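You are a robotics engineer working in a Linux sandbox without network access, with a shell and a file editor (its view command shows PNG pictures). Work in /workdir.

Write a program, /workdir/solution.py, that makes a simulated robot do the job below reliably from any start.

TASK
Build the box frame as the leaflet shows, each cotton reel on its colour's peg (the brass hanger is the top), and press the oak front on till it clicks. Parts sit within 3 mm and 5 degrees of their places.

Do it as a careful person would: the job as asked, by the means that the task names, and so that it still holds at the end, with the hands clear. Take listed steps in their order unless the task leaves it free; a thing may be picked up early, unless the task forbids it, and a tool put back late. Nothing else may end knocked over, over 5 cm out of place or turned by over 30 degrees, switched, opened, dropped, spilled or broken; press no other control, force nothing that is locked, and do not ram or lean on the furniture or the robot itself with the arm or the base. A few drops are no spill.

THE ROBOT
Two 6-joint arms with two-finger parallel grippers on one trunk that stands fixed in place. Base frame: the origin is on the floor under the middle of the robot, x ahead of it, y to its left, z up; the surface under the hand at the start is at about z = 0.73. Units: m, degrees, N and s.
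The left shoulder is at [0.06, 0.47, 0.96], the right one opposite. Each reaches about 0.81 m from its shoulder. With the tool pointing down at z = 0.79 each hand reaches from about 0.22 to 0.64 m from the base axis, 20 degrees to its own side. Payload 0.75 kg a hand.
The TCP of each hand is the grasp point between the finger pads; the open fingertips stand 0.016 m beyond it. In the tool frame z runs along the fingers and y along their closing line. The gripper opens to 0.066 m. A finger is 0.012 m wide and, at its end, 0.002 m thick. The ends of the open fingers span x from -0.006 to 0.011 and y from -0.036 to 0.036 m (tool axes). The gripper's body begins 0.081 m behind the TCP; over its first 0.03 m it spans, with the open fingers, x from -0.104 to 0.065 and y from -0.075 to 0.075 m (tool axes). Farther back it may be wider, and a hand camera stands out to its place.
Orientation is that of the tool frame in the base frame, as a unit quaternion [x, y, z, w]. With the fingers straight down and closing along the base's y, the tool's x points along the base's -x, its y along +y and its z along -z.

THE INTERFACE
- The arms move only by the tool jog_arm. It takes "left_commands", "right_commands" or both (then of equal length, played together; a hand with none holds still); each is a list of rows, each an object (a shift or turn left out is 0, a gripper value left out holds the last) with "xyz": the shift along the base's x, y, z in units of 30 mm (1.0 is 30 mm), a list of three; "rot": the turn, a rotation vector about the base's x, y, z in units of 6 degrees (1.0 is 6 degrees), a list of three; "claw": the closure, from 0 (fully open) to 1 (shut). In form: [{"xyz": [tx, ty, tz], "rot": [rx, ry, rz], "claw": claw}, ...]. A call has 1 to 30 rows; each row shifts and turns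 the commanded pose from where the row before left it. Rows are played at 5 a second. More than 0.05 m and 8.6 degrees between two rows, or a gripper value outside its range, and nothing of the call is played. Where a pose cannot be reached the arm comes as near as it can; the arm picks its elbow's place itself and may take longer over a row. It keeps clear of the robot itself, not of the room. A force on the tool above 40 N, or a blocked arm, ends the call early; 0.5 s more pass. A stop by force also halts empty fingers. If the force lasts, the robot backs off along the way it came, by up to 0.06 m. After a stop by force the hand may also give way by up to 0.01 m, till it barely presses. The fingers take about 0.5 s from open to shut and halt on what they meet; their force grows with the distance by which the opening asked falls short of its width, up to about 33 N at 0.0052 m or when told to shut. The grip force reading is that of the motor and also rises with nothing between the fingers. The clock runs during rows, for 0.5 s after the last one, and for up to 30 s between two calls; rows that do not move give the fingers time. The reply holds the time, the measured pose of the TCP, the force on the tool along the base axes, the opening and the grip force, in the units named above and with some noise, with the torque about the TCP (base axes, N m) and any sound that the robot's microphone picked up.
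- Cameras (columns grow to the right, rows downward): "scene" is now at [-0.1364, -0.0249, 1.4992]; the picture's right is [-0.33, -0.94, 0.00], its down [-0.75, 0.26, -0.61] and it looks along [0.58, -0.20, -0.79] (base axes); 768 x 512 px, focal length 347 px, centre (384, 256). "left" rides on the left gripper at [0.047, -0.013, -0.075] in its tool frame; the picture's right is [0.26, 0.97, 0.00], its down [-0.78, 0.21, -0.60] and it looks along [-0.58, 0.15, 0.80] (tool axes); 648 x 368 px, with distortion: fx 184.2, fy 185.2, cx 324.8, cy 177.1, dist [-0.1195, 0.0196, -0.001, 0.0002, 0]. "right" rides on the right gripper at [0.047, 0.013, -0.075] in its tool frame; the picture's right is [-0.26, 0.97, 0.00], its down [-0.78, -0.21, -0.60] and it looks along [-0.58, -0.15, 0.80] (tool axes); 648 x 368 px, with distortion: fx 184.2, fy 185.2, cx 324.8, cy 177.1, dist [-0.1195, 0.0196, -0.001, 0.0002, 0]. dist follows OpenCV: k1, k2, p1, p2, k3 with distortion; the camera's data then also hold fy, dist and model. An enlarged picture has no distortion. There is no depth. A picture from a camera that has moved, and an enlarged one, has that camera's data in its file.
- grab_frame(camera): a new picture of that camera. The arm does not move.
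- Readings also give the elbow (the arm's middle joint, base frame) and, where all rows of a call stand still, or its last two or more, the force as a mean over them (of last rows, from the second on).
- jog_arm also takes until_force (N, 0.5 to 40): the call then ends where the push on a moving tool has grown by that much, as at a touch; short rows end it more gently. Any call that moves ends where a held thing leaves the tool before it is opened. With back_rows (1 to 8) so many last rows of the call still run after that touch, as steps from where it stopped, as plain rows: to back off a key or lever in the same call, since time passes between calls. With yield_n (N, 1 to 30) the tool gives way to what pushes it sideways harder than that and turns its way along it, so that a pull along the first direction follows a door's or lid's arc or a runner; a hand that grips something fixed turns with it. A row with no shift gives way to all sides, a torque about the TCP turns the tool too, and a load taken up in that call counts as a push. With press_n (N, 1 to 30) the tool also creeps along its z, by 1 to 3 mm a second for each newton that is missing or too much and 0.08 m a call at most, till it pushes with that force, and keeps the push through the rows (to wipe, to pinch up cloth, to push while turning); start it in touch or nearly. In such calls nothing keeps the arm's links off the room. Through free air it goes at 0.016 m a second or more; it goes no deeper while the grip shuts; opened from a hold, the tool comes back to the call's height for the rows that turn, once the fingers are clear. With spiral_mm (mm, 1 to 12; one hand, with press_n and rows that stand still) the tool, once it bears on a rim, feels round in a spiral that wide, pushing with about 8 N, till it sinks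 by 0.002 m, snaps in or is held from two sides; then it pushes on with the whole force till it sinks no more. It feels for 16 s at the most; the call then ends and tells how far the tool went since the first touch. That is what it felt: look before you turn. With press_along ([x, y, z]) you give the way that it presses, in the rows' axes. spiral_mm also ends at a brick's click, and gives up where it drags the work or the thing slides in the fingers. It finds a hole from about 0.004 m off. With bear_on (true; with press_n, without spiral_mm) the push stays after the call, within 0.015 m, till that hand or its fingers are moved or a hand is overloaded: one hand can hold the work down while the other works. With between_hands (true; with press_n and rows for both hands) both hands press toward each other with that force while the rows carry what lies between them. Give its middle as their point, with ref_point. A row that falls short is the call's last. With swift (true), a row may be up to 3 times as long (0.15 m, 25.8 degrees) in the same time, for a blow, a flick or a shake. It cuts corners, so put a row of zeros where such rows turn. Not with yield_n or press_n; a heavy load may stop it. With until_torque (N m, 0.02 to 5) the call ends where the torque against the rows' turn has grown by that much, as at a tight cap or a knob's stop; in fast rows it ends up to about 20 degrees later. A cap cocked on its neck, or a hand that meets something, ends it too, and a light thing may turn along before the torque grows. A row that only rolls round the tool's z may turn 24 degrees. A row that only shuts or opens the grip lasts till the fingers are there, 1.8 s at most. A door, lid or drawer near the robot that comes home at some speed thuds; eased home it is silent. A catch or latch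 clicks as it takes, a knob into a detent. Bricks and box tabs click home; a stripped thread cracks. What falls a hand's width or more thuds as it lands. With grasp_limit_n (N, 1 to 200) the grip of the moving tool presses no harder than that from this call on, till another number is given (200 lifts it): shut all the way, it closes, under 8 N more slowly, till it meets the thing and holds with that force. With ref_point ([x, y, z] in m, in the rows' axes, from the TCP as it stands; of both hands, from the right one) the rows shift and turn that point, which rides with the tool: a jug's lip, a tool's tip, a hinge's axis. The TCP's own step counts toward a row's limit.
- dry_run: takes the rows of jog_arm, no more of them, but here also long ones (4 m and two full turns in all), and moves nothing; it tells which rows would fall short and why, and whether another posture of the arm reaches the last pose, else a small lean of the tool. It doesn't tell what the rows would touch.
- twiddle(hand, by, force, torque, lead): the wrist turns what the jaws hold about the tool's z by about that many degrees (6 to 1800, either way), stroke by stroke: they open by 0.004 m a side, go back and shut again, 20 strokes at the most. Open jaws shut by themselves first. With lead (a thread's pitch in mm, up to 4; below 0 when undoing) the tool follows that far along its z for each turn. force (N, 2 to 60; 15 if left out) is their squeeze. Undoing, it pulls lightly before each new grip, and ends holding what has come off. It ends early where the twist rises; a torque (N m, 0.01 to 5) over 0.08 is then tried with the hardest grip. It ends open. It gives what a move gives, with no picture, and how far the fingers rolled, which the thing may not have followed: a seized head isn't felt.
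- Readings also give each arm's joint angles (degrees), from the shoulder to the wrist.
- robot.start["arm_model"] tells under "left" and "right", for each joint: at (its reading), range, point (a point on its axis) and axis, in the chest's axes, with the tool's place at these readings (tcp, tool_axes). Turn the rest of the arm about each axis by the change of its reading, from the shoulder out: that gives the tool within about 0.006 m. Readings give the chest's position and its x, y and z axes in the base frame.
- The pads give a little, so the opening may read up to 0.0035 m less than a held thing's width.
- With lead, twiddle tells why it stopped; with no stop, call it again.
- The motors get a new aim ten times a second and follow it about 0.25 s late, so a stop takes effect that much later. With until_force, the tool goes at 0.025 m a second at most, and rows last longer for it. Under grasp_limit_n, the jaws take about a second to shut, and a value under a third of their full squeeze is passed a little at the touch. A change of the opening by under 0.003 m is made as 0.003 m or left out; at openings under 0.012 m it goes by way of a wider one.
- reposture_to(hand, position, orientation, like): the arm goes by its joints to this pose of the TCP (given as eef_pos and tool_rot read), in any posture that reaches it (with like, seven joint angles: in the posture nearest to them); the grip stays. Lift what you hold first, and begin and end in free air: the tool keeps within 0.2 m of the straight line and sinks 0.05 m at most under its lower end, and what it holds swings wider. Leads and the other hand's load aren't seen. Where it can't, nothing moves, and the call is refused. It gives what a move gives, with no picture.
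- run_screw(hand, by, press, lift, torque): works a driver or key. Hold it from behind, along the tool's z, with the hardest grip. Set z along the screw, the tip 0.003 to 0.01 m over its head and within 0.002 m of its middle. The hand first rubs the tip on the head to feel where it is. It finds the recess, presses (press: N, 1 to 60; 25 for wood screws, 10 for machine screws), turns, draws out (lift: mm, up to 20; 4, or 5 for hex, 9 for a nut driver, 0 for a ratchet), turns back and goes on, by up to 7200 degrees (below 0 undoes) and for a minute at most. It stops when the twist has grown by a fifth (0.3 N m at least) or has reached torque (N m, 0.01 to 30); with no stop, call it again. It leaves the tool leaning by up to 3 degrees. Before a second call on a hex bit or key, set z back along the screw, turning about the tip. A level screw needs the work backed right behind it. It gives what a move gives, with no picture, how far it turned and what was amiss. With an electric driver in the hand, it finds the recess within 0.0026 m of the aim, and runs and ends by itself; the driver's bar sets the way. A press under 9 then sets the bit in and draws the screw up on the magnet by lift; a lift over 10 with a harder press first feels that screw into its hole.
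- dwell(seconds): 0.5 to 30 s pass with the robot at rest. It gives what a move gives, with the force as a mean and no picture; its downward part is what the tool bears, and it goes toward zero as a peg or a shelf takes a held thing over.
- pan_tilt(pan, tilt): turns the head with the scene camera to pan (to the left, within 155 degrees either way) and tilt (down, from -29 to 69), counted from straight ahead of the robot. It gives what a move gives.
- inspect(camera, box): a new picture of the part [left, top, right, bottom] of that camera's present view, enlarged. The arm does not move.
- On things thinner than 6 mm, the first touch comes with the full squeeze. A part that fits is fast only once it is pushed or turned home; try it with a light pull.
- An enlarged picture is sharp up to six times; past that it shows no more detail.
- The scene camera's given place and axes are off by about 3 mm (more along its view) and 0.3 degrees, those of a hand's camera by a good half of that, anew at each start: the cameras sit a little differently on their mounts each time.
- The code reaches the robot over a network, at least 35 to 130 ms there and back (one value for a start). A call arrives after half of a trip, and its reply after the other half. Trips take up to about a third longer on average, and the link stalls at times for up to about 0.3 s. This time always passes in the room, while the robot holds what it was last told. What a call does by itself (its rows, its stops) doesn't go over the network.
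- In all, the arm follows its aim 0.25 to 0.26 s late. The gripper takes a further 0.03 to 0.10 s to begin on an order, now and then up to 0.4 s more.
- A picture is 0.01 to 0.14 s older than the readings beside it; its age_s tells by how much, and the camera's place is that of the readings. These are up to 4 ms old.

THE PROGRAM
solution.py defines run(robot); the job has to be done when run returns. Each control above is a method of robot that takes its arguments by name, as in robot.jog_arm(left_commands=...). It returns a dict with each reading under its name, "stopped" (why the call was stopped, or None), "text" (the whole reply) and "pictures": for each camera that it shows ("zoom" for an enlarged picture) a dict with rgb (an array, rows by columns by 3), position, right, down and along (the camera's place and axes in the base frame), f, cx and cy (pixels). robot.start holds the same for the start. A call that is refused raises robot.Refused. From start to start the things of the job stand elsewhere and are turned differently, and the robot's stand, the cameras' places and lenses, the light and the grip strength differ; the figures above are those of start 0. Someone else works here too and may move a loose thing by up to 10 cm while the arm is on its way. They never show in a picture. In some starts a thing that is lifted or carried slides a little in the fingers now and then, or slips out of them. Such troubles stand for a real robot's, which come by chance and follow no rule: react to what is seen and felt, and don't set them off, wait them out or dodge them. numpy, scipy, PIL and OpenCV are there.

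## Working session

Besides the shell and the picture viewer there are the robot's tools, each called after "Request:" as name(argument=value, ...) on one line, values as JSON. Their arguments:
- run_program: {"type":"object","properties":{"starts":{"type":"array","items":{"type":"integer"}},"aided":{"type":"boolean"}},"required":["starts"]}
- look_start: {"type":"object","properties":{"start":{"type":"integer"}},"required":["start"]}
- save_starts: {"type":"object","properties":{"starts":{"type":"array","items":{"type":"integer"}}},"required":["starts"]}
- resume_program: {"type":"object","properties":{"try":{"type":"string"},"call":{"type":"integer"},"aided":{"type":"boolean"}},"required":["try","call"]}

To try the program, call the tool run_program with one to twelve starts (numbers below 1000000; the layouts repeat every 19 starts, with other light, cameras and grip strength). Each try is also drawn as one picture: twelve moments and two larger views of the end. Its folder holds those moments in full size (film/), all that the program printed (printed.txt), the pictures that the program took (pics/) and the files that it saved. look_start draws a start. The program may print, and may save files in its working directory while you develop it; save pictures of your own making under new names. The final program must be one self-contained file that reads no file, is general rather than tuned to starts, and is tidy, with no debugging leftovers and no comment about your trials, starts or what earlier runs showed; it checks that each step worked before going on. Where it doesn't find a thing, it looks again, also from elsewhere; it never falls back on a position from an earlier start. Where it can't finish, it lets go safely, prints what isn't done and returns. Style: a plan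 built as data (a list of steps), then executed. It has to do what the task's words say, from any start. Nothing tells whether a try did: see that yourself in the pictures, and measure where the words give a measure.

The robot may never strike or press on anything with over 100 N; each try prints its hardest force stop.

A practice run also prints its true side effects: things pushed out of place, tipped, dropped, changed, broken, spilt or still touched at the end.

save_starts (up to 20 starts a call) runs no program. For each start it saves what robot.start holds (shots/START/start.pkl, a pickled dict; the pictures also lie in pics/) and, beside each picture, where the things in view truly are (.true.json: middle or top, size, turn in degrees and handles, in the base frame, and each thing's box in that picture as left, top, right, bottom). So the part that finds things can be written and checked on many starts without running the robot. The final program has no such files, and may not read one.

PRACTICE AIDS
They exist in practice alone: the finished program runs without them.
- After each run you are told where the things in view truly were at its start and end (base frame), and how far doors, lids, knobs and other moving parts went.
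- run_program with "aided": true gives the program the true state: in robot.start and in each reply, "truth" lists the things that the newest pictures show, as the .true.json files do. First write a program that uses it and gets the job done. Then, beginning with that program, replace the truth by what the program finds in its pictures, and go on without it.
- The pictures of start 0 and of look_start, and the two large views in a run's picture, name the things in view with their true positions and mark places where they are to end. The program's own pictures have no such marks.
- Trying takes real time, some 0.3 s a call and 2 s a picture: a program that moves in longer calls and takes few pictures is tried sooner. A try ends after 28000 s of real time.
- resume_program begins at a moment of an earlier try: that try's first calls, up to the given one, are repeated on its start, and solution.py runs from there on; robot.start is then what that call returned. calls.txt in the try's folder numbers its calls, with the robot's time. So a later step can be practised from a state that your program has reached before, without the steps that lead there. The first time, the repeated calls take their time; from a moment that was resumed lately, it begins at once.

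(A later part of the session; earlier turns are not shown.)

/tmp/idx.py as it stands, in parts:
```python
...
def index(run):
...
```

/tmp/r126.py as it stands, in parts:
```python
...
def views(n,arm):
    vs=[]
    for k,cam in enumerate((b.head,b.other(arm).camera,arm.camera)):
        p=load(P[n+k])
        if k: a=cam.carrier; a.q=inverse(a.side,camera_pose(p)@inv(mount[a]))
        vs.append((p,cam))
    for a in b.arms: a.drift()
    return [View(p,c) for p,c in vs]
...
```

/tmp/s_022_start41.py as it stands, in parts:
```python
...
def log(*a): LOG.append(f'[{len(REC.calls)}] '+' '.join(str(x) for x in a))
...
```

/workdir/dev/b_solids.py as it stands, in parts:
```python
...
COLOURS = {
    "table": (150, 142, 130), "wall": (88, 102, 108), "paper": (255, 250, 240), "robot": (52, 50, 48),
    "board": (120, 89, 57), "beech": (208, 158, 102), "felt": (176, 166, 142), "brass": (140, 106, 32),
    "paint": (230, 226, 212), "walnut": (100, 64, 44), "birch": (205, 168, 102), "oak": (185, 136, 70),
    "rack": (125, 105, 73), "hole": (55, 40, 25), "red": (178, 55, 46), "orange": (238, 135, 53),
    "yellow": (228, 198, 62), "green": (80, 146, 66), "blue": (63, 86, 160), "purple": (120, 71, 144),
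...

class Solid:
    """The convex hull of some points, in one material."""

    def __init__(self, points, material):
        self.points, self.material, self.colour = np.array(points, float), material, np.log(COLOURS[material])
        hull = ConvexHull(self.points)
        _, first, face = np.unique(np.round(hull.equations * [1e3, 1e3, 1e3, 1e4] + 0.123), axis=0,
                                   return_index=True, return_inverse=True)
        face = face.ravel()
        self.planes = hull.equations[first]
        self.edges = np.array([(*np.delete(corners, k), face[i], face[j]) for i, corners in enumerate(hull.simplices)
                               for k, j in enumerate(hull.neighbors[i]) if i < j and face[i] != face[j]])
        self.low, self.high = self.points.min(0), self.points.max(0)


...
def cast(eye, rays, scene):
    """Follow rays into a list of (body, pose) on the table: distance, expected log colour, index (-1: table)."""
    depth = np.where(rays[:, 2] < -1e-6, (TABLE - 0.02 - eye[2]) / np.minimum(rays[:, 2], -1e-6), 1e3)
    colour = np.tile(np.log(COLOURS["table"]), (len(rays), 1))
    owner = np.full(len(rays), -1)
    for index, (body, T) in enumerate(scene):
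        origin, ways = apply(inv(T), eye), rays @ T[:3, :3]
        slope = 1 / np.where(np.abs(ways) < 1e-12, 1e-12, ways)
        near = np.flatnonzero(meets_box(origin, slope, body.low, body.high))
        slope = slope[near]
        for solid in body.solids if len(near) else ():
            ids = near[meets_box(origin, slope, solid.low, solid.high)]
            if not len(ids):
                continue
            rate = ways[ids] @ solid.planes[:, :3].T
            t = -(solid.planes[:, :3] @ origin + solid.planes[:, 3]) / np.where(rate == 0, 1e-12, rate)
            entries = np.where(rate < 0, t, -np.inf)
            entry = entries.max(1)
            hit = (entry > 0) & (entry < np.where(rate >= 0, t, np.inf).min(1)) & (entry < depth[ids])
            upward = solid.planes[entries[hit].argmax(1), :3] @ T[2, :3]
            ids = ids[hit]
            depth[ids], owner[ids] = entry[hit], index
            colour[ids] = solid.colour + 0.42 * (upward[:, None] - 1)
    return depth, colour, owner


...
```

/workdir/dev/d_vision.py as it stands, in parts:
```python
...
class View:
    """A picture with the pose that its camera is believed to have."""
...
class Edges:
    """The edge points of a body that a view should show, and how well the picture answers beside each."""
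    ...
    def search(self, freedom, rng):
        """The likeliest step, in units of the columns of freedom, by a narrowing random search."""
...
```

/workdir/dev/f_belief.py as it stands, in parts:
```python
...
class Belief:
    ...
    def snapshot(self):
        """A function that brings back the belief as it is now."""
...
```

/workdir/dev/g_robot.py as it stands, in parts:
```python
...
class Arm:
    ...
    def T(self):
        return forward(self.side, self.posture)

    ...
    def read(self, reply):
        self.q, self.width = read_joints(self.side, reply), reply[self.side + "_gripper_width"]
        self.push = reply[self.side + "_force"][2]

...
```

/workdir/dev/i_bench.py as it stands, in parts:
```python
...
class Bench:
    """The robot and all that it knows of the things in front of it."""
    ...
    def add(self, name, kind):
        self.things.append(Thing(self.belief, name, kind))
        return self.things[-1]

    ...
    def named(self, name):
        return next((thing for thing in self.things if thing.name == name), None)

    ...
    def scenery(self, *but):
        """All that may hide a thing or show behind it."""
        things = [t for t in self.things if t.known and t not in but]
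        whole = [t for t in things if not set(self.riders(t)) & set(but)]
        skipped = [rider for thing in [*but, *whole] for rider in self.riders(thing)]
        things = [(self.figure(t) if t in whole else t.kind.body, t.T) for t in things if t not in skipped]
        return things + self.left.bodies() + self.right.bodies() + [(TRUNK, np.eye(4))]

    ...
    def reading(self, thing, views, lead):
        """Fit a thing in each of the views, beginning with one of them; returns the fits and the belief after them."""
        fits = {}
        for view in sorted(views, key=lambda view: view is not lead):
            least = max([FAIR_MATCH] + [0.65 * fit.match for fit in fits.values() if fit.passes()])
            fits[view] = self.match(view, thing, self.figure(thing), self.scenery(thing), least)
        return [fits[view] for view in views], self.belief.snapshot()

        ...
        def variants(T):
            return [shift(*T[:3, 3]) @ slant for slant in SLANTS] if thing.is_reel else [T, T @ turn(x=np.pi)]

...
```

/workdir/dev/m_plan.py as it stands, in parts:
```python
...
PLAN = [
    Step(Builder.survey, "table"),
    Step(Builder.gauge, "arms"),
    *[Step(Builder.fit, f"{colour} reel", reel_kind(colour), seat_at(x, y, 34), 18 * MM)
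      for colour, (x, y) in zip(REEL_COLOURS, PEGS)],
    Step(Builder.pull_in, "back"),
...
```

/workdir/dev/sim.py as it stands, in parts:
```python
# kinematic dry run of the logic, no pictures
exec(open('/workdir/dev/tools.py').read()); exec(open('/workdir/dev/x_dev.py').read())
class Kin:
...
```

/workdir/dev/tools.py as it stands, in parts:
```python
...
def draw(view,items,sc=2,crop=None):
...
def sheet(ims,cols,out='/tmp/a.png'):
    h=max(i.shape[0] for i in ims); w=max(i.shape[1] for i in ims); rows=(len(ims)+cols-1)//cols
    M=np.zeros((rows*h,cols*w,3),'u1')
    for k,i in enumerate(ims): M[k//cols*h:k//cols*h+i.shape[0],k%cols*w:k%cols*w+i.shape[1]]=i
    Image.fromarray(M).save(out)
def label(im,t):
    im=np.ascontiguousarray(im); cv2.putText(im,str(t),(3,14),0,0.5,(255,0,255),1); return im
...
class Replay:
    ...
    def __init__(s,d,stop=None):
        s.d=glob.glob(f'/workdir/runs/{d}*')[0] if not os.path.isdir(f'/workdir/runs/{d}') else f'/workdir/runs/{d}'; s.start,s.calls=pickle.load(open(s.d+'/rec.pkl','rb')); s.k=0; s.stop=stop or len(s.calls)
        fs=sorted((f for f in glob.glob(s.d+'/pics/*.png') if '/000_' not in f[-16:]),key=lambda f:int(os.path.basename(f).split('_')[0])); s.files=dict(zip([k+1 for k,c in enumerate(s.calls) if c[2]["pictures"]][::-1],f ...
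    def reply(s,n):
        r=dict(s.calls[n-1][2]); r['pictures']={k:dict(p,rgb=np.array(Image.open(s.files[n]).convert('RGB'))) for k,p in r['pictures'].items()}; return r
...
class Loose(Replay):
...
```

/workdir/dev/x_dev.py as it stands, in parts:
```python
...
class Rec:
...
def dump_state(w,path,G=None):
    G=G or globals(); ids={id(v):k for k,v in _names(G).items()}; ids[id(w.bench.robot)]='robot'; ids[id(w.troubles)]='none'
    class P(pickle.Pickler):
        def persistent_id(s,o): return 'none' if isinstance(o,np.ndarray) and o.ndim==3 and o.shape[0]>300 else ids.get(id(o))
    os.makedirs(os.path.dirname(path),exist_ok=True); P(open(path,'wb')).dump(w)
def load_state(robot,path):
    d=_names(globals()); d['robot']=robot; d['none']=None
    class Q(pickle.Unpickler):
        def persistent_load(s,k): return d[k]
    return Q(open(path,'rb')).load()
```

View /tmp/a.png

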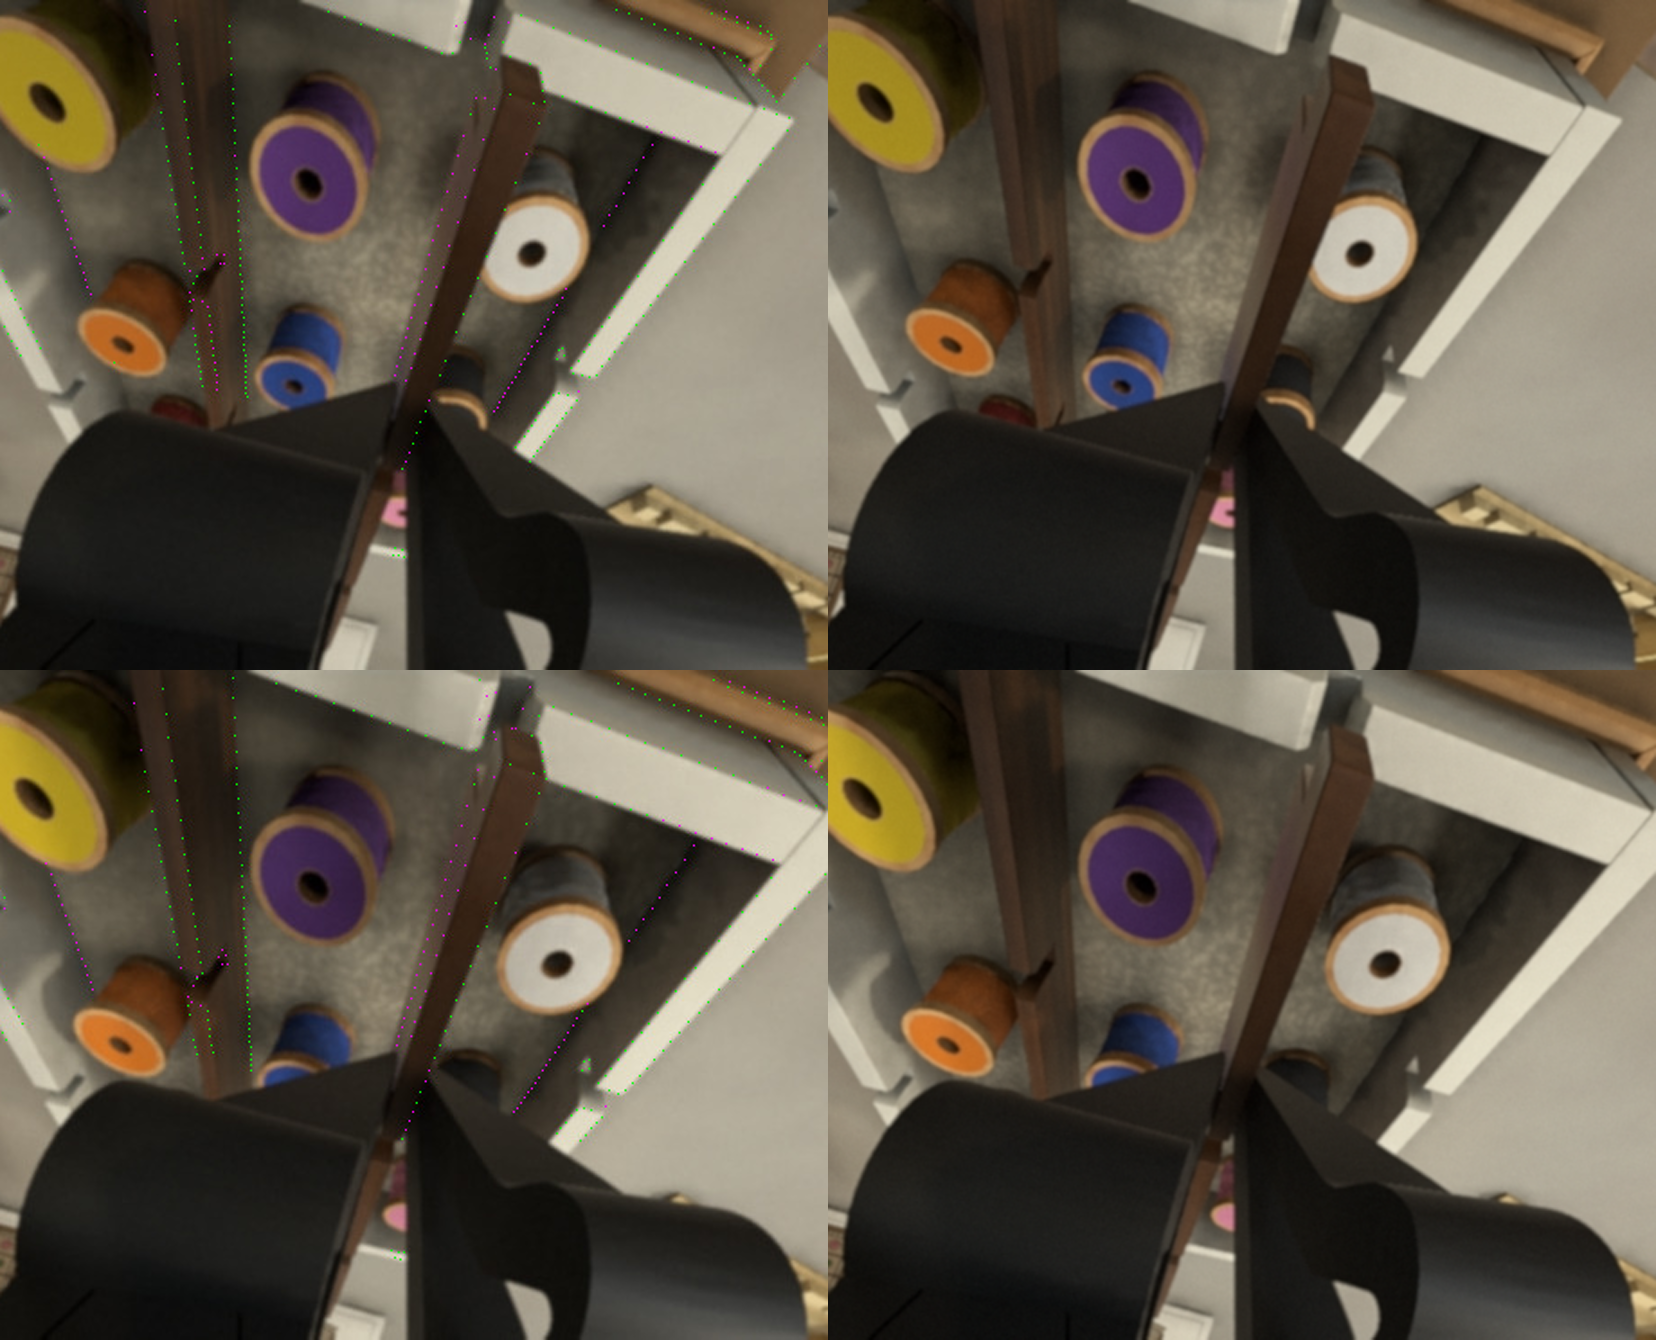

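```bash
cd /workdir && cat > /tmp/jumps.py <<'E'
import sys,glob,re,numpy as np
from collections import defaultdict
vec=lambda l:np.array(re.findall(r'\[([-\d. e+]+)\]',l)[1].split(),float)
M=defaultdict(list); J=defaultdict(list); V=len(sys.argv)>2 and sys.argv[-1]=='v'
for d in sorted(sum([glob.glob(a+'*') for a in sys.argv[1:] if a!='v'],[])):
    step=0;held=None;ev=[];name=''
    for l in open(d+'/log.txt'):
        if l[0]!='[': continue
        n=l[1:l.index(']')]
        if 'STEP' in l: step=int(l.split()[2]); held=None; name=' '.join(l.split()[4:])
        if ' grip ' in l:
            side,o=l.split()[2:4]
            if o=='0.0': held=side
            elif side==held: held=None
        if 'LOWER' in l and float(l.split()[2])>4 and step>11: ev.append(f'{step}:L{float(l.split()[2]):.0f}')
        if ' obs ' in l and 1<step<20 and step!=11:
            m=re.search(r'obs (.*) (True|False|None) (.*) \[',l); who=m.group(1); v=vec(l)
            kind=('reel' if 'reel' in who else 'lining' if 'lining' in who else ' '.join(who.split()[-2:]))+(' held' if held and who==name else '')
            for f in m.group(3).split('|')[0].split():
                cam='head' if f[0]=='s' else 'own' if held and f[0]==held[0] else 'hand'
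                val=float(f[1:4]) or (1.0 if f[-1]!='-' else 0); cnt=int(f[5:].strip('-'))
                if cnt>3: M[kind,cam].append(val)
            J[kind].append(v)
            if held and who==name and step>11 and (abs(v[3])>1.3 or abs(v[1])>.8 or abs(v[5])>.45): ev.append(f'{step}@{n}:y{v[1]}r{v[3]}z{v[5]}')
    if V and ev: print(d.split('/')[-1],' '.join(ev))
for k in sorted(J):
    print(f'{k:20s}',len(J[k]),' '.join(f'{c}:{np.mean(M[k,c]):.3f}/{np.mean(np.array(M[k,c])<.55):.2f}' for c in('head','hand','own') if M[k,c]),'p95',np.percentile(np.abs(J[k]),95,axis=0).round(2))
E
python /tmp/jumps.py runs/031 runs/035 runs/040 v; cat dev/par.py | head -30; nproc
```

```text
031_start103 14:L9 16@523:y-0.6r-1.4z0.4 18:L14
031_start106 17@466:y-1.1r-3.3z1.0 17@470:y1.2r3.2z-1.0
031_start108 16@450:y2.0r5.9z-1.1 16@452:y-1.0r-4.3z0.6 17@492:y-0.4r-1.5z0.2
031_start110 16@451:y-0.4r-1.5z0.2 17@481:y-0.3r-1.7z0.2
035_start112 16@468:y-0.5r-1.7z-0.2 16@470:y-1.0r-4.6z-0.3
035_start113 16@441:y-1.0r-2.7z1.4 16@445:y0.7r2.3z-1.2
035_start114 16@399:y-0.4r-1.3z0.6
035_start117 16:L5
035_start119 15:L10 16@461:y-0.2r-1.4z0.4 18:L13
035_start121 18:L14 19:L14
035_start122 16@503:y-0.6r-1.6z0.4 16@505:y0.8r2.8z-0.5 17@547:y-0.5r-1.5z0.3 17@549:y0.8r3.4z-0.5
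035_start123 14:L9 16@515:y1.4r2.3z0.7 17@586:y0.6r1.8z0.3 18:L12
040_start126 15:L9 17@526:y1.1r2.4z0.5
back                 1451 head:0.867/0.00 hand:0.798/0.01 own:0.814/0.06 p95 [0.2 0.2 0.1 0.  0.  0. ]
lining               288 head:0.909/0.00 hand:0.917/0.00 p95 [0.5 0.6 0.3 0.3 0.1 0.1]
lining held          271 head:0.815/0.00 hand:0.789/0.08 own:0.855/0.00 p95 [0.5 0.2 0.9 0.5 0.6 0.1]
long divider         159 head:0.741/0.19 hand:0.552/0.51 p95 [0.9  0.8  0.8  2.5  0.31 0.4 ]
long divider held    130 head:0.852/0.05 hand:0.737/0.08 own:0.523/0.62 p95 [0.95 1.   1.74 2.76 1.85 0.6 ]
oak front            219 head:0.922/0.01 p95 [0.1 0.1 0.  0.  0.  0. ]
rack                 577 head:0.805/0.03 hand:0.726/0.01 p95 [0.4 0.3 0.  0.  0.  0. ]
reel                 1535 head:0.894/0.02 hand:0.888/0.00 p95 [0.3 0.3 0.3 0.1 0.1 0. ]
reel held            446 head:0.776/0.08 hand:0.851/0.02 own:0.895/0.00 p95 [0.6  0.3  0.5  0.6  0.88 0.1 ]
short divider        148 head:0.810/0.00 hand:0.791/0.01 p95 [0.6  0.6  0.3  0.83 0.2  0.2 ]
short divider held   168 head:0.841/0.00 hand:0.709/0.11 own:0.859/0.01 p95 [0.97 0.4  1.77 1.   0.8  0.2 ]
# parametric shapes for measuring
def back_parts(P):
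    g=lambda k:P[k]
    parts=[(slabs((122,107,0),(122,107,g('bz'))),'board'),
      (slabs((g('px'),g('px')-15,g('bz')),(g('px'),g('px')-15,g('pz')-g('pc')),(g('px')-g('pc'),g('px')-15-g('pc'),g('pz'))),'felt')]
    parts+=[(p,'beech') for p in moulding(100,85,[(g('ri'),g('bz')),(g('ri'),g('rz')-g('c1z')),(g('ri')+g('c1'),g('rz')),(g('ro')-g('c2'),g('rz')),(g('ro'),g('rz')-g('c2z')),(g('ro'),g('bz'))])]
    parts+=[(lathe([(g('pr'),g('pz')),(g('pr'),g('ph')-g('pt')),(g('pr2'),g('ph'))],i*g('dx'),j*g('dy'),16),'beech') for i in(-1,0,1) for j in (-1,0,1)]
    parts.append((lathe([(g('hr'),0),(g('hr'),g('hz'))],0,g('hy'),16)+block(-g('hw'),g('hw'),106,107,0,g('hz')),'brass'))
    return millimetres(parts)
BACK0=dict(bz=8,px=94.5,pz=18,pc=1.0,ri=3.55,ro=7.8,rz=17.2,c1=1.5,c1z=1.0,c2=0.3,c2z=0.6,pr=2.95,pr2=1.7,ph=36,pt=2.2,dx=65,dy=55,hr=14,hy=122.7,hz=1.2,hw=22.3)
def finger_parts(P,sg):
    g=lambda k:P[k]
    pts=[(x,sg*y,z) for x,y,z in [(g('x0'),0,16),(g('x1'),0,16),(g('x0'),g('t0'),16),(g('x1'),g('t0'),16),(g('X0'),g('i'),-40),(g('X1'),g('i'),-40),(g('X2'),g('t1'),-40),(g('X3'),g('t1'),-40)]]
    return millimetres([(pts,'robot')])
FING0=dict(x0=-3,x1=3,t0=2,X0=-24,X1=24,t1=22,X2=-20,X3=20,i=0)
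def plate(outline,t):
    return [(p[0],s*(t/2-(p[2] if len(p)>2 else 0)),p[1]) for p in outline for s in (-1,1)]
def mir(o): return [(-p[0],)+tuple(p[1:]) for p in o]
def strip_parts(P):
    g=lambda k:P[k]; H=g('H')/2; t=g('t'); B=g('B')/2; L=g('L')/2; s=g('s'); w=g('w'); fx=g('fx'); fz=g('fz')
    if g('up'):
        zs=H-g('d')
        bar=[(B,zs),(B,-H+g('ez')),(B-g('ex'),-H,g('cy'))]; mid=[(s-w,zs),(s-w,H-fz),(s-w-fx,H)]; out=[(s+w,zs),(s+w,H-fz),(s+w+fx,H),(B,H),(B,zs)]
    else:
        zs=-H+g('d')
        bar=[(B,zs),(B,H)]; mid=[(s-w,zs),(s-w,-H+fz),(s-w-fx,-H,g('cy'))]; out=[(s+w,zs),(s+w,-H+fz),(s+w+fx,-H,g('cy')),(B-g('ex'),-H,g('cy')),(B,-H+fz),(B,zs)]
    O=[bar+mir(bar),mid+mir(mid),out,mir(out)]
    if g('tab'): tab=[(B,H),(L,H),(L,H-g('tab')),(B,H-g('tab'))]; O+=[tab,mir(tab)]
    return millimetres([(plate(o,t),P['mat']) for o in O])
LL0=dict(mat='paint',up=1,H=42,t=8,B=206,L=206,s=32.5,w=3,fx=1.5,fz=3,d=12,ez=3,ex=1,cy=1.5,tab=0)
2
```

```bash
cd /workdir && cp -r dev /tmp/dev_bak7 && mkdir -p /tmp/cases && cat > /tmp/cap.py <<'E'
exec(open('/workdir/dev/tools.py').read())
exec(open('/workdir/dev/x_dev.py').read()); DRAW=False
steps=[int(x) for x in sys.argv[1].split(',')]
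for run in sys.argv[2:]:
    marks={int(l.split()[2]):int(l[1:l.index(']')]) for l in open(f'/workdir/runs/{run}/log.txt') if ' STEP ' in l}
    for s in steps:
        if s+1 not in marks: continue
        R=Loose(run,marks[s+1]); R.k=marks[s]; REC=Rec(R)
        try: w=load_state(REC,f'/workdir/runs/{run}/state/{marks[s]}.pkl')
        except Exception as e: print(run,s,'load',e); continue
        w.troubles=(); keep=Bench.observe
        def obs(self,thing,*views):
            if thing.name==PLAN[s].name or os.environ.get('ALL'):
                dump_state((w,thing,[(v.n,v.camera) for v in views]),f'/tmp/cases/{run}_{s}_{views[-1].n}_{thing.name.split()[-1]}.pkl' ) if 0 else None
                w.case=(thing,[(v.n,v.camera) for v in views]); dump_state(w,f'/tmp/cases/{run}_{s}_{views[-1].n}_{thing.name.split()[-1]}.pkl')
            return keep(self,thing,*views)
        Bench.observe=obs
        try: PLAN[s].action(w,w.bench.named(PLAN[s].name),PLAN[s]); print(run,s,'ok',R.k,marks[s+1])
        except BaseException as e: print(run,s,type(e).__name__,e,R.k,marks[s+1])
        Bench.observe=keep
E
(OMP_NUM_THREADS=1 timeout 570 python /tmp/cap.py 16,17 035_start11{2,3,4,5,6,7} > /tmp/cap1.txt 2>&1 &  OMP_NUM_THREADS=1 timeout 570 python /tmp/cap.py 16,17 035_start1{18,19,20,21,22,23} 040_start126 > /tmp/cap2.txt 2>&1; wait); cat /tmp/cap1.txt /tmp/cap2.txt; ls /tmp/cases | wc -l; du -sh /tmp/cases
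```

```text
035_start112 16 ok 499 499
035_start112 17 ok 549 549
035_start113 16 ok 457 457
035_start113 17 ok 492 492
035_start114 16 ok 414 414
035_start114 17 ok 444 444
035_start115 16 ok 445 445
035_start115 17 ok 477 477
035_start116 16 ok 451 451
035_start116 17 ok 481 481
035_start117 16 ok 495 495
035_start117 17 ok 526 526
035_start118 16 ok 520 520
035_start118 17 ok 552 552
035_start119 16 ok 476 476
035_start119 17 ok 502 502
035_start120 16 ok 469 469
035_start120 17 ok 499 499
035_start121 16 ok 520 520
035_start121 17 ok 554 554
035_start122 16 ok 533 533
035_start122 17 ok 583 583
035_start123 16 Trouble the upper long divider sits badly 537 573
035_start123 17 ok 607 607
040_start126 16 ok 511 511
040_start126 17 ok 542 542
146
42M	/tmp/cases
```

```bash
cd /workdir && (OMP_NUM_THREADS=1 nohup python /tmp/cap.py 2,9,13,14,18,19 035_start1{12,13,15,17,19,21,22,23} 040_start126 > /tmp/cap3.txt 2>&1 &) ; cat > /tmp/cs.py <<'E'
exec(open('/workdir/dev/tools.py').read())
exec(open('/workdir/dev/x_dev.py').read()); DRAW=False
RS={}
def case(f):
    global REC
    run='_'.join(os.path.basename(f).split('_')[:2])
    if run not in RS: RS[run]=Replay(run)
    R=RS[run]; REC=Rec(R); w=load_state(REC,f); thing,vs=w.case
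    views=[View(R.reply(n)['pictures']['zoom'],c) for n,c in vs]
    return w,thing,views
E
python - <<'E'
exec(open('/tmp/cs.py').read())
ims=[];seen=set()
for f in sorted(glob.glob('/tmp/cases/*_1[67]_*'))[::-1]:
    w,t,vs=case(f); key=tuple(f.split('_')[:3])
    if t.carrier in w.bench.arms and len(vs)==3 and key not in seen:
        seen.add(key); v=vs[2]; e=Edges(v,t.kind.body,t.T,w.bench.scenery(t),3)
        ims.append(label(draw(v,[e],1,(170,0,470,300)),key[1][5:]+' '+key[2]))
sheet(ims[:24],6)
E
```

```text
Traceback (most recent call last):
  File "<stdin>", line 4, in <module>
  File "<string>", line 8, in case
  File "<string>", line 89, in load_state
_pickle.UnpicklingError: NEWOBJ args argument must be a tuple, not NoneType
```

View /tmp/a.png

```text
The path /tmp/a.png does not exist. Please provide a valid path.
```

```bash
cd /workdir && pkill -f cap.py; rm -f /tmp/cases/*; sed -i 's/w.troubles=();/w.troubles=(KeyError,);/' /tmp/cap.py; (OMP_NUM_THREADS=1 timeout 570 python /tmp/cap.py 16,17 035_start11{2,3,4,5,6,7} > /tmp/cap1.txt 2>&1 &  OMP_NUM_THREADS=1 timeout 570 python /tmp/cap.py 16,17 035_start1{18,19,20,21,22,23} 040_start126 > /tmp/cap2.txt 2>&1; wait); (OMP_NUM_THREADS=1 nohup python /tmp/cap.py 2,9,13,14,18,19 035_start1{12,13,15,17,19,21,22,23} 040_start126 > /tmp/cap3.txt 2>&1 &) ; python - <<'E'
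exec(open('/tmp/cs.py').read())
ims=[];seen=set()
for f in sorted(glob.glob('/tmp/cases/*_1[67]_*'))[::-1]:
    w,t,vs=case(f); key=tuple(f.split('_')[:3])
    if t.carrier in w.bench.arms and len(vs)==3 and key not in seen:
        seen.add(key); v=vs[2]; e=Edges(v,t.kind.body,t.T,w.bench.scenery(t),3)
        ims.append(label(draw(v,[e],1,(170,0,470,300)),key[1][5:]+' '+key[2]))
sheet(ims[:24],6)
E
```

```text
(no output)
```

View /tmp/a.png

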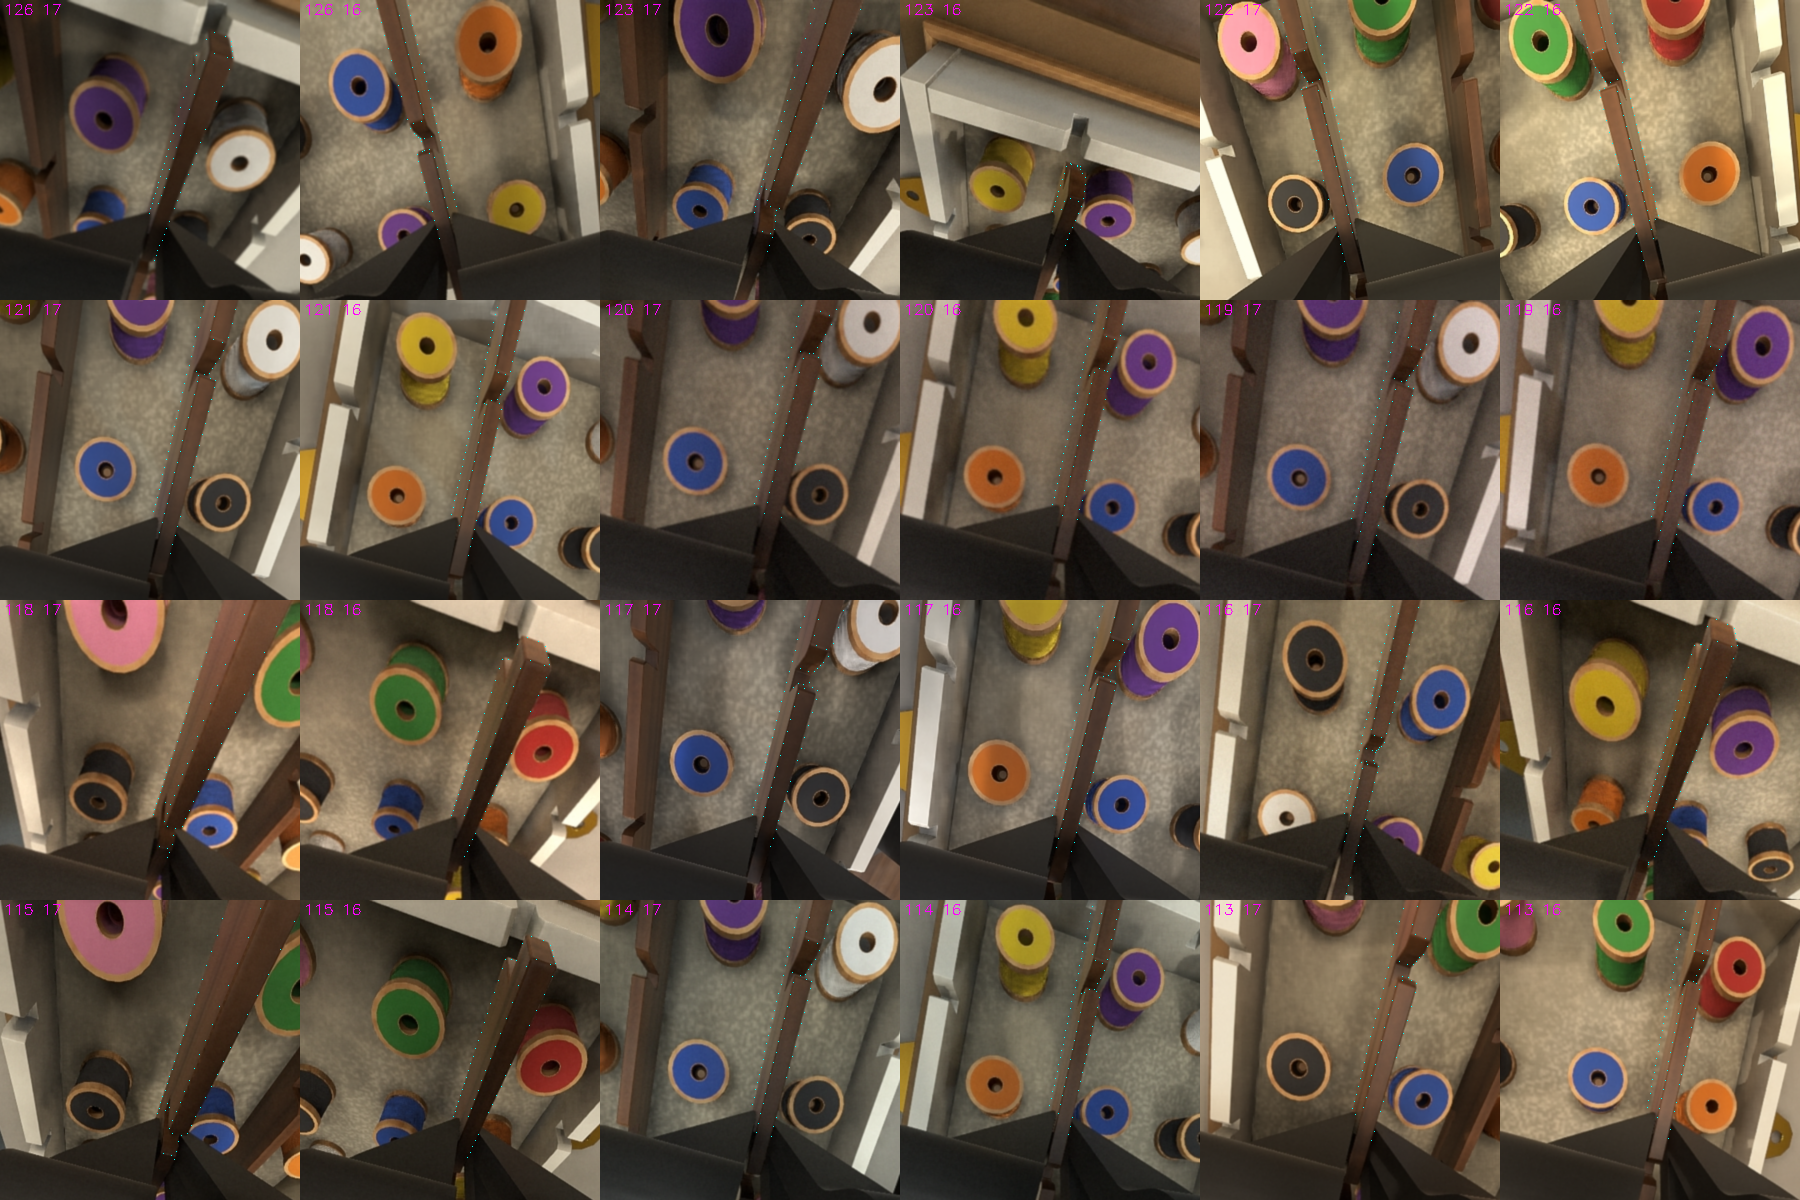

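```bash
cd /workdir && cat dev/ed.py; python - <<'E'
exec(open('/workdir/dev/ed.py').read())
import os; os.chdir('/workdir/dev')
s=open('b_solids.py').read()
a='''            upward = solid.planes[entries[hit].argmax(1), :3] @ T[2, :3]
            ids = ids[hit]
            depth[ids], owner[ids] = entry[hit], index
            colour[ids] = solid.colour + 0.42 * (upward[:, None] - 1)
    return depth, colour, owner
'''
b='''            faces, ids = entries[hit].argmax(1), ids[hit]
            depth[ids], owner[ids], sheen[ids, 0] = entry[hit], index, (1 + rate[hit, faces]) ** 5
            colour[ids] = solid.colour + 0.42 * (solid.planes[faces, :3] @ T[2, :3, None] - 1)
    return depth, np.log((1 - SH[0] * sheen) * np.exp(2 * colour) + SH[0] * sheen * np.square(COLOURS["table"]) * SH[1]) / 2, owner
'''
assert a in s; s=s.replace(a,b)
s=s.replace("    owner = np.full(len(rays), -1)\n","    owner, sheen = np.full(len(rays), -1), np.zeros((len(rays), 1))\n")
s=s.replace("class Solid:","SH=[1,.7]\nclass Solid:")
open('b_solids.py','w').write(s)
E
cat > /tmp/ev.py <<'E'
exec(open('/tmp/cs.py').read())
from collections import defaultdict
def score(files,variants,full=False):
    M=defaultdict(list)
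    for f in files:
        w,t,vs=case(f); b=w.bench; undo=b.belief.snapshot()
        kind=('reel' if t.is_reel else ' '.join(t.name.split()[-2:]) if 'div' in t.name else t.name.split()[-1])+(' held' if t.carrier in b.arms else ' seated' if len(vs)==3 else ' pick')
        for k,v in variants.items():
            undo(); v()
            fits,_=b.reading(t,vs,vs[0])
            for view,fit in zip(vs,fits):
                if fit.expected>10: M[kind,'head' if view.camera is b.head else 'own' if view is vs[-1] else 'hand',k].append(fit.match)
    for kind,cam in sorted({k[:2] for k in M}):
        print(f'{kind:22s}{cam:5s}',' '.join(f'{k}:{np.mean(M[kind,cam,k]):.2f}/{np.mean(np.array(M[kind,cam,k])<.55):.2f}' for k in variants),len(M[kind,cam,list(variants)[0]]))
E
cat /tmp/cap3.txt | grep -v ok; OMP_NUM_THREADS=1 python - <<'E'
exec(open('/tmp/ev.py').read())
def S(a,b): return lambda:SH.__setitem__(slice(None),[a,b])
score(sorted(glob.glob('/tmp/cases/*_1[67]_*')),{f'{a},{b}':S(a,b) for a,b in [(0,1),(1,.7),(1,1),(1,.5),(.6,1),(.6,.7)]})
E
```

```text
def sub(f,a,b,n=1):
    f='/workdir/dev/'+f; s=open(f).read(); assert a in s,(f,a); open(f,'w').write(s.replace(a,b,n))
def cut(f,a,z,b):
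    """replace from a up to (not including) z; z None = end"""
    f='/workdir/dev/'+f; s=open(f).read(); i=s.index(a); j=len(s) if z is None else s.index(z,i+1); open(f,'w').write(s[:i]+b+s[j:])
long divider held     hand  0,1:0.78/0.03 1,0.7:0.79/0.00 1,1:0.78/0.00 1,0.5:0.80/0.00 0.6,1:0.80/0.00 0.6,0.7:0.80/0.00 58
long divider held     head  0,1:0.88/0.02 1,0.7:0.88/0.00 1,1:0.87/0.00 1,0.5:0.88/0.00 0.6,1:0.89/0.00 0.6,0.7:0.89/0.00 49
long divider held     own   0,1:0.57/0.46 1,0.7:0.80/0.01 1,1:0.79/0.03 1,0.5:0.76/0.03 0.6,1:0.79/0.01 0.6,0.7:0.76/0.03 68
long divider pick     own   0,1:0.56/0.44 1,0.7:0.74/0.02 1,1:0.74/0.00 1,0.5:0.68/0.04 0.6,1:0.75/0.02 0.6,0.7:0.70/0.02 52
long divider seated   hand  0,1:0.60/0.35 1,0.7:0.70/0.15 1,1:0.69/0.15 1,0.5:0.70/0.12 0.6,1:0.70/0.08 0.6,0.7:0.70/0.12 26
long divider seated   head  0,1:0.79/0.08 1,0.7:0.76/0.04 1,1:0.74/0.00 1,0.5:0.78/0.00 0.6,1:0.77/0.04 0.6,0.7:0.78/0.00 24
long divider seated   own   0,1:0.54/0.62 1,0.7:0.69/0.15 1,1:0.66/0.23 1,0.5:0.71/0.04 0.6,1:0.70/0.12 0.6,0.7:0.72/0.04 26
```

```bash
cd /workdir && sleep 200; cat /tmp/cap3.txt | grep -v ok; wc -l /tmp/cap3.txt; pgrep -f cap.py; cat dev/e_finder.py
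```

```text
0 /tmp/cap3.txt
4867


# ---------------------------------------------------------------- finding bodies on the table by their colours

CHART_WIDTH = 0.36
CHART_MIDDLES = (-0.48, -0.12, 0.24)


def tints(log_colours):
    """Colours as points whose distance tells how unlike they are, whatever the shade."""
    return np.log(np.exp(log_colours) + 25) @ (WEIGH_COLOUR * [2.2, 3.4, 3.4])


class Chart(View):
    """A view of the table around a point, its colours balanced on the table top."""

    def __init__(self, picture, camera, middle):
        super().__init__(picture, camera)
        self.middle = middle
        at = self.project(self.middle + grid(0.2, 0.3, 0.01))
        shown = self.shows(at)
        seen = np.log(np.maximum(self.sample(at[shown | (shown.sum() < 30)][None])[0], 1))
        plain = np.median(seen, 0)
        for _ in range(4):
            plain = np.median(seen[np.argsort(norm((seen - plain) @ WEIGH_COLOUR))[:len(seen) // 3]], 0)
        self.tints = np.float32(tints(np.log(np.maximum(self.rgb, 1)) - plain + np.log(COLOURS["table"])))

    def swatch(self, body, T, others=(), most=120):
        """Points on and around the body, the tints expected there, and their weights."""
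        at = self.project(apply(T, body.corners))
        low, size = at.min(0), np.ptp(at, axis=0)
        pitch = np.sqrt(size.prod()) / 40
        u, v = (np.arange(a - 7 * pitch, a + b + 7 * pitch, pitch) for a, b in zip(low, size))
        rays = self.rays(np.stack(np.meshgrid(u, v), -1).reshape(-1, 2))
        depth, colour, owner = cast(self.eye, rays, [(body, T)] + list(others))
        near = cv2.dilate(np.uint8(owner == 0).reshape(len(v), -1), np.ones((9, 9))).ravel() > 0
        depth = np.where(owner < 0, (TABLE - self.eye[2]) / rays[:, 2], depth)
        rng = np.random.default_rng(0)
        inside = rng.permutation(np.flatnonzero(owner == 0))[:most * 2 // 3]
        around = rng.permutation(np.flatnonzero(near & (owner != 0)))[:most // 3]
        ids = np.r_[inside, around]
        weight = np.repeat([0.7 / max(len(inside), 1), 0.3 / max(len(around), 1)], [len(inside), len(around)])
        return self.eye + rays[ids] * depth[ids, None], np.float32(tints(colour[ids])), np.float32(weight)

    def likeness(self, swatch, offsets=np.zeros((1, 3))):
        """How well (1 at best) the swatch suits the picture when it is shifted by each offset."""
        points, expected, weight = swatch
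        if not len(points):
            return np.zeros(len(offsets))
        p = np.float32(apply(inv(self.T), points))[None] + np.float32(offsets @ self.T[:3, :3])[:, None]
        at = p[..., :2] / p[..., 2:] * np.float32(self.focal) + np.float32(self.centre)
        seen = cv2.remap(self.tints, at, None, cv2.INTER_NEAREST).transpose(0, 2, 1)
        overall = 0.4 * norm(seen @ weight - weight @ expected) ** 2 + 1e-3
        seen, expected = seen - (seen @ weight)[..., None], (expected - weight @ expected).T
        return 2 * ((seen * expected) @ weight).sum(1) / (((seen ** 2 + expected ** 2) @ weight).sum(1) + overall)

    def bears(self, swatch, material):
        """Whether the picture has a material's colour where the swatch has it."""
        points, expected, _ = swatch
        own = norm((expected - tints(np.log(COLOURS[material]))) * [0.6, 1, 1]) < 0.55
        if not own.any():
            return False
        seen = cv2.remap(self.tints, np.float32(self.project(points[own]))[None], None, cv2.INTER_LINEAR)[0]
        rivals = tints(np.log([COLOURS[name] for name in (material, "table", *REEL_COLOURS)]))
        unlike = norm((rivals[0] + np.median(seen - expected[own], 0) - rivals) * [0.7, 1, 1])
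        return unlike[0] < min(2.2, unlike.min() + 0.3)

    def candidates(self, body, rests, others, count):
        """The likeliest (likeness, pose) in the chart; rests are the ways that the body may lie at the origin."""
        offsets = grid(0.3, CHART_WIDTH / 4, np.clip(norm(body.high - body.low) / 40, 3 * MM, 12 * MM))
        found = []
        for side in (-1, 1):
            poses = [shift(self.middle[0], self.middle[1] + side * CHART_WIDTH / 4) @ rest for rest in rests]
            scores = np.array([self.likeness(self.swatch(body, T), offsets) for T in poses])
            for other, T in others:
                inside = apply(inv(T), poses[0][:3, 3] + offsets)[:, :2]
                scores[:, ((inside > other.low[:2]) & (inside < other.high[:2])).all(1)] = -1
            for _ in range(count):
                k, g = np.unravel_index(scores.argmax(), scores.shape)
                found.append((scores[k, g], shift(*offsets[g]) @ poses[k]))
                scores[:, norm(offsets - offsets[g]) < 0.02] = -1
        return found

    def evidence(self, material, others):
        """Maps at half size: how much more a pixel looks like a material than like what is known there; its depth."""
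        u, v = np.meshgrid(*(np.arange(0.5, n - 1, 2) for n in self.size))
        depth, known, _ = cast(self.eye, self.rays(np.dstack([u, v]).reshape(-1, 2)), others)
        seen = cv2.resize(self.tints, u.shape[::-1], interpolation=cv2.INTER_AREA).reshape(-1, 3)

        def odds(colour):
            return np.log(0.05 + sum(np.exp(-2 * abs(shade) - 3 * norm(seen - tints(colour - shade)) ** 2)
                                     for shade in (-0.25, 0, 0.25, 0.5, 0.75)))

        own = np.log(COLOURS[material])
        gain = np.maximum(odds(own), odds(own - 0.4)) - odds(known)
        return np.float32(gain.reshape(u.shape)), np.float32(depth.reshape(u.shape))


def tumbled(kind, charts, others, count):
    """Poses, turned any way, in which a thing would account for spots of its colour in all the charts at once."""
    rng, solid = np.random.default_rng(0), kind.hull.solids[0]
    ways = rng.uniform(solid.low, solid.high, (60, 3))
    outward = ways @ solid.planes[:, :3].T / -solid.planes[:, 3]
    points, faces = ways / outward.max(1)[:, None], solid.planes[outward.argmax(1)]
    maps = [chart.evidence(kind.mark, others) for chart in charts]

    def score(guesses, blur):
        R = Rotation.from_euler("xyz", guesses[:, 3:]).inv().as_matrix()
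        spots, normals, scores = guesses[:, None, :3] + points @ R, faces[:, :3] / -faces[:, 3:] @ R, []
        for chart, (gain, depth) in zip(charts, maps):
            at = np.float32(np.clip(chart.project(spots) / 2 - 0.25, -9, 9999))
            shown = norm(chart.eye - spots) < cv2.remap(depth, at, None, cv2.INTER_NEAREST) + 2 * MM
            area = np.maximum((normals * unit(chart.eye - spots)).sum(2), 0) * shown * (spots[..., 2] > TABLE - MM)
            scores.append((area * cv2.remap(cv2.GaussianBlur(gain, (0, 0), blur), at, None, cv2.INTER_LINEAR)).sum(1))
        return np.sum(scores, 0) - 0.7 * np.max(scores, 0)

    guesses = []
    for chart, (gain, _) in zip(charts, maps):
        chance = np.maximum(cv2.GaussianBlur(gain, (0, 0), 3), 0.01).astype(float) ** 2
        v, u = np.unravel_index(rng.choice(gain.size, 200000, p=chance.ravel() / chance.sum()), gain.shape)
        middles = chart.on_plane(2 * np.column_stack([u, v]), TABLE + rng.uniform(0.003, 0.075, (len(u), 1)))
        middles = np.vstack([chart.middle, middles[np.abs(middles - chart.middle).max(1) < 0.22][:6000]])
        turns = rng.normal(size=middles.shape) * [0.3, 0.15, 9]
        turns += rng.integers(4, size=middles.shape) * [np.pi / 2, 0, 0]
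        guesses += list(np.hstack([middles, turns]))
    guesses = np.array(guesses)
    guesses = guesses[np.argsort(-score(guesses, 3))]
    cells = np.rint(guesses[:, [0, 1, 3]] / [0.03, 0.03, np.pi / 2])
    guesses = guesses[np.sort(np.unique(cells, axis=0, return_index=True)[1])[:120]]
    jitter = np.r_[5 * MM * np.ones(3), np.minimum(0.015 / (solid.high - solid.low)[[2, 0, 0]], 0.4)]
    for share in np.geomspace(1, 0.15, 30):
        steps = rng.normal(size=(len(guesses), 20, 6)) * np.linspace(0, 1, 20)[:, None]
        tries = guesses[:, None] + share * jitter * steps
        guesses = tries[np.arange(len(tries)), score(tries.reshape(-1, 6), 0.5 + 2 * share).reshape(-1, 20).argmax(1)]
    found = []
    for guess in guesses[np.argsort(-score(guesses, 1))]:
        if all(norm(guess[:3] - T[:3, 3]) > 12 * MM for T in found):
            found.append(pose(guess[:3], Rotation.from_euler("xyz", guess[3:]).as_rotvec()))
    return found[:count]


def grid(half_x, half_y, pitch):
    x, y = np.meshgrid(np.arange(-half_x, half_x + 1e-6, pitch), np.arange(-half_y, half_y + 1e-6, pitch))
    return np.column_stack([x.ravel(), y.ravel(), np.zeros(x.size)])
```

```bash
cd /workdir && while pgrep -f cap.py >/dev/null; do sleep 5; done; cat /tmp/cap3.txt | grep -v ok; ls /tmp/cases | wc -l; OMP_NUM_THREADS=1 python - <<'E'
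exec(open('/tmp/ev.py').read())
def S(a,b): return lambda:SH.__setitem__(slice(None),[a,b])
V={f'{a},{b}':S(a,b) for a,b in [(0,1),(1,.7),(.8,.8),(.6,1)]}
fs=sorted(glob.glob('/tmp/cases/*'))
score([f for f in fs if f.split('_')[2] not in('16','17')],V)
_case=case
def case(f):
    w,t,vs=_case(f); return w,(w.bench.back if len(vs)==3 else w.bench.rack),vs
score(fs[::5],V)
E
```

```text
035_start121 18 Trouble the left short divider sits badly 617 653
464
Still running in the background as job /tmp/bash_jobs.1000/5055c842416a (pid 4928).
```

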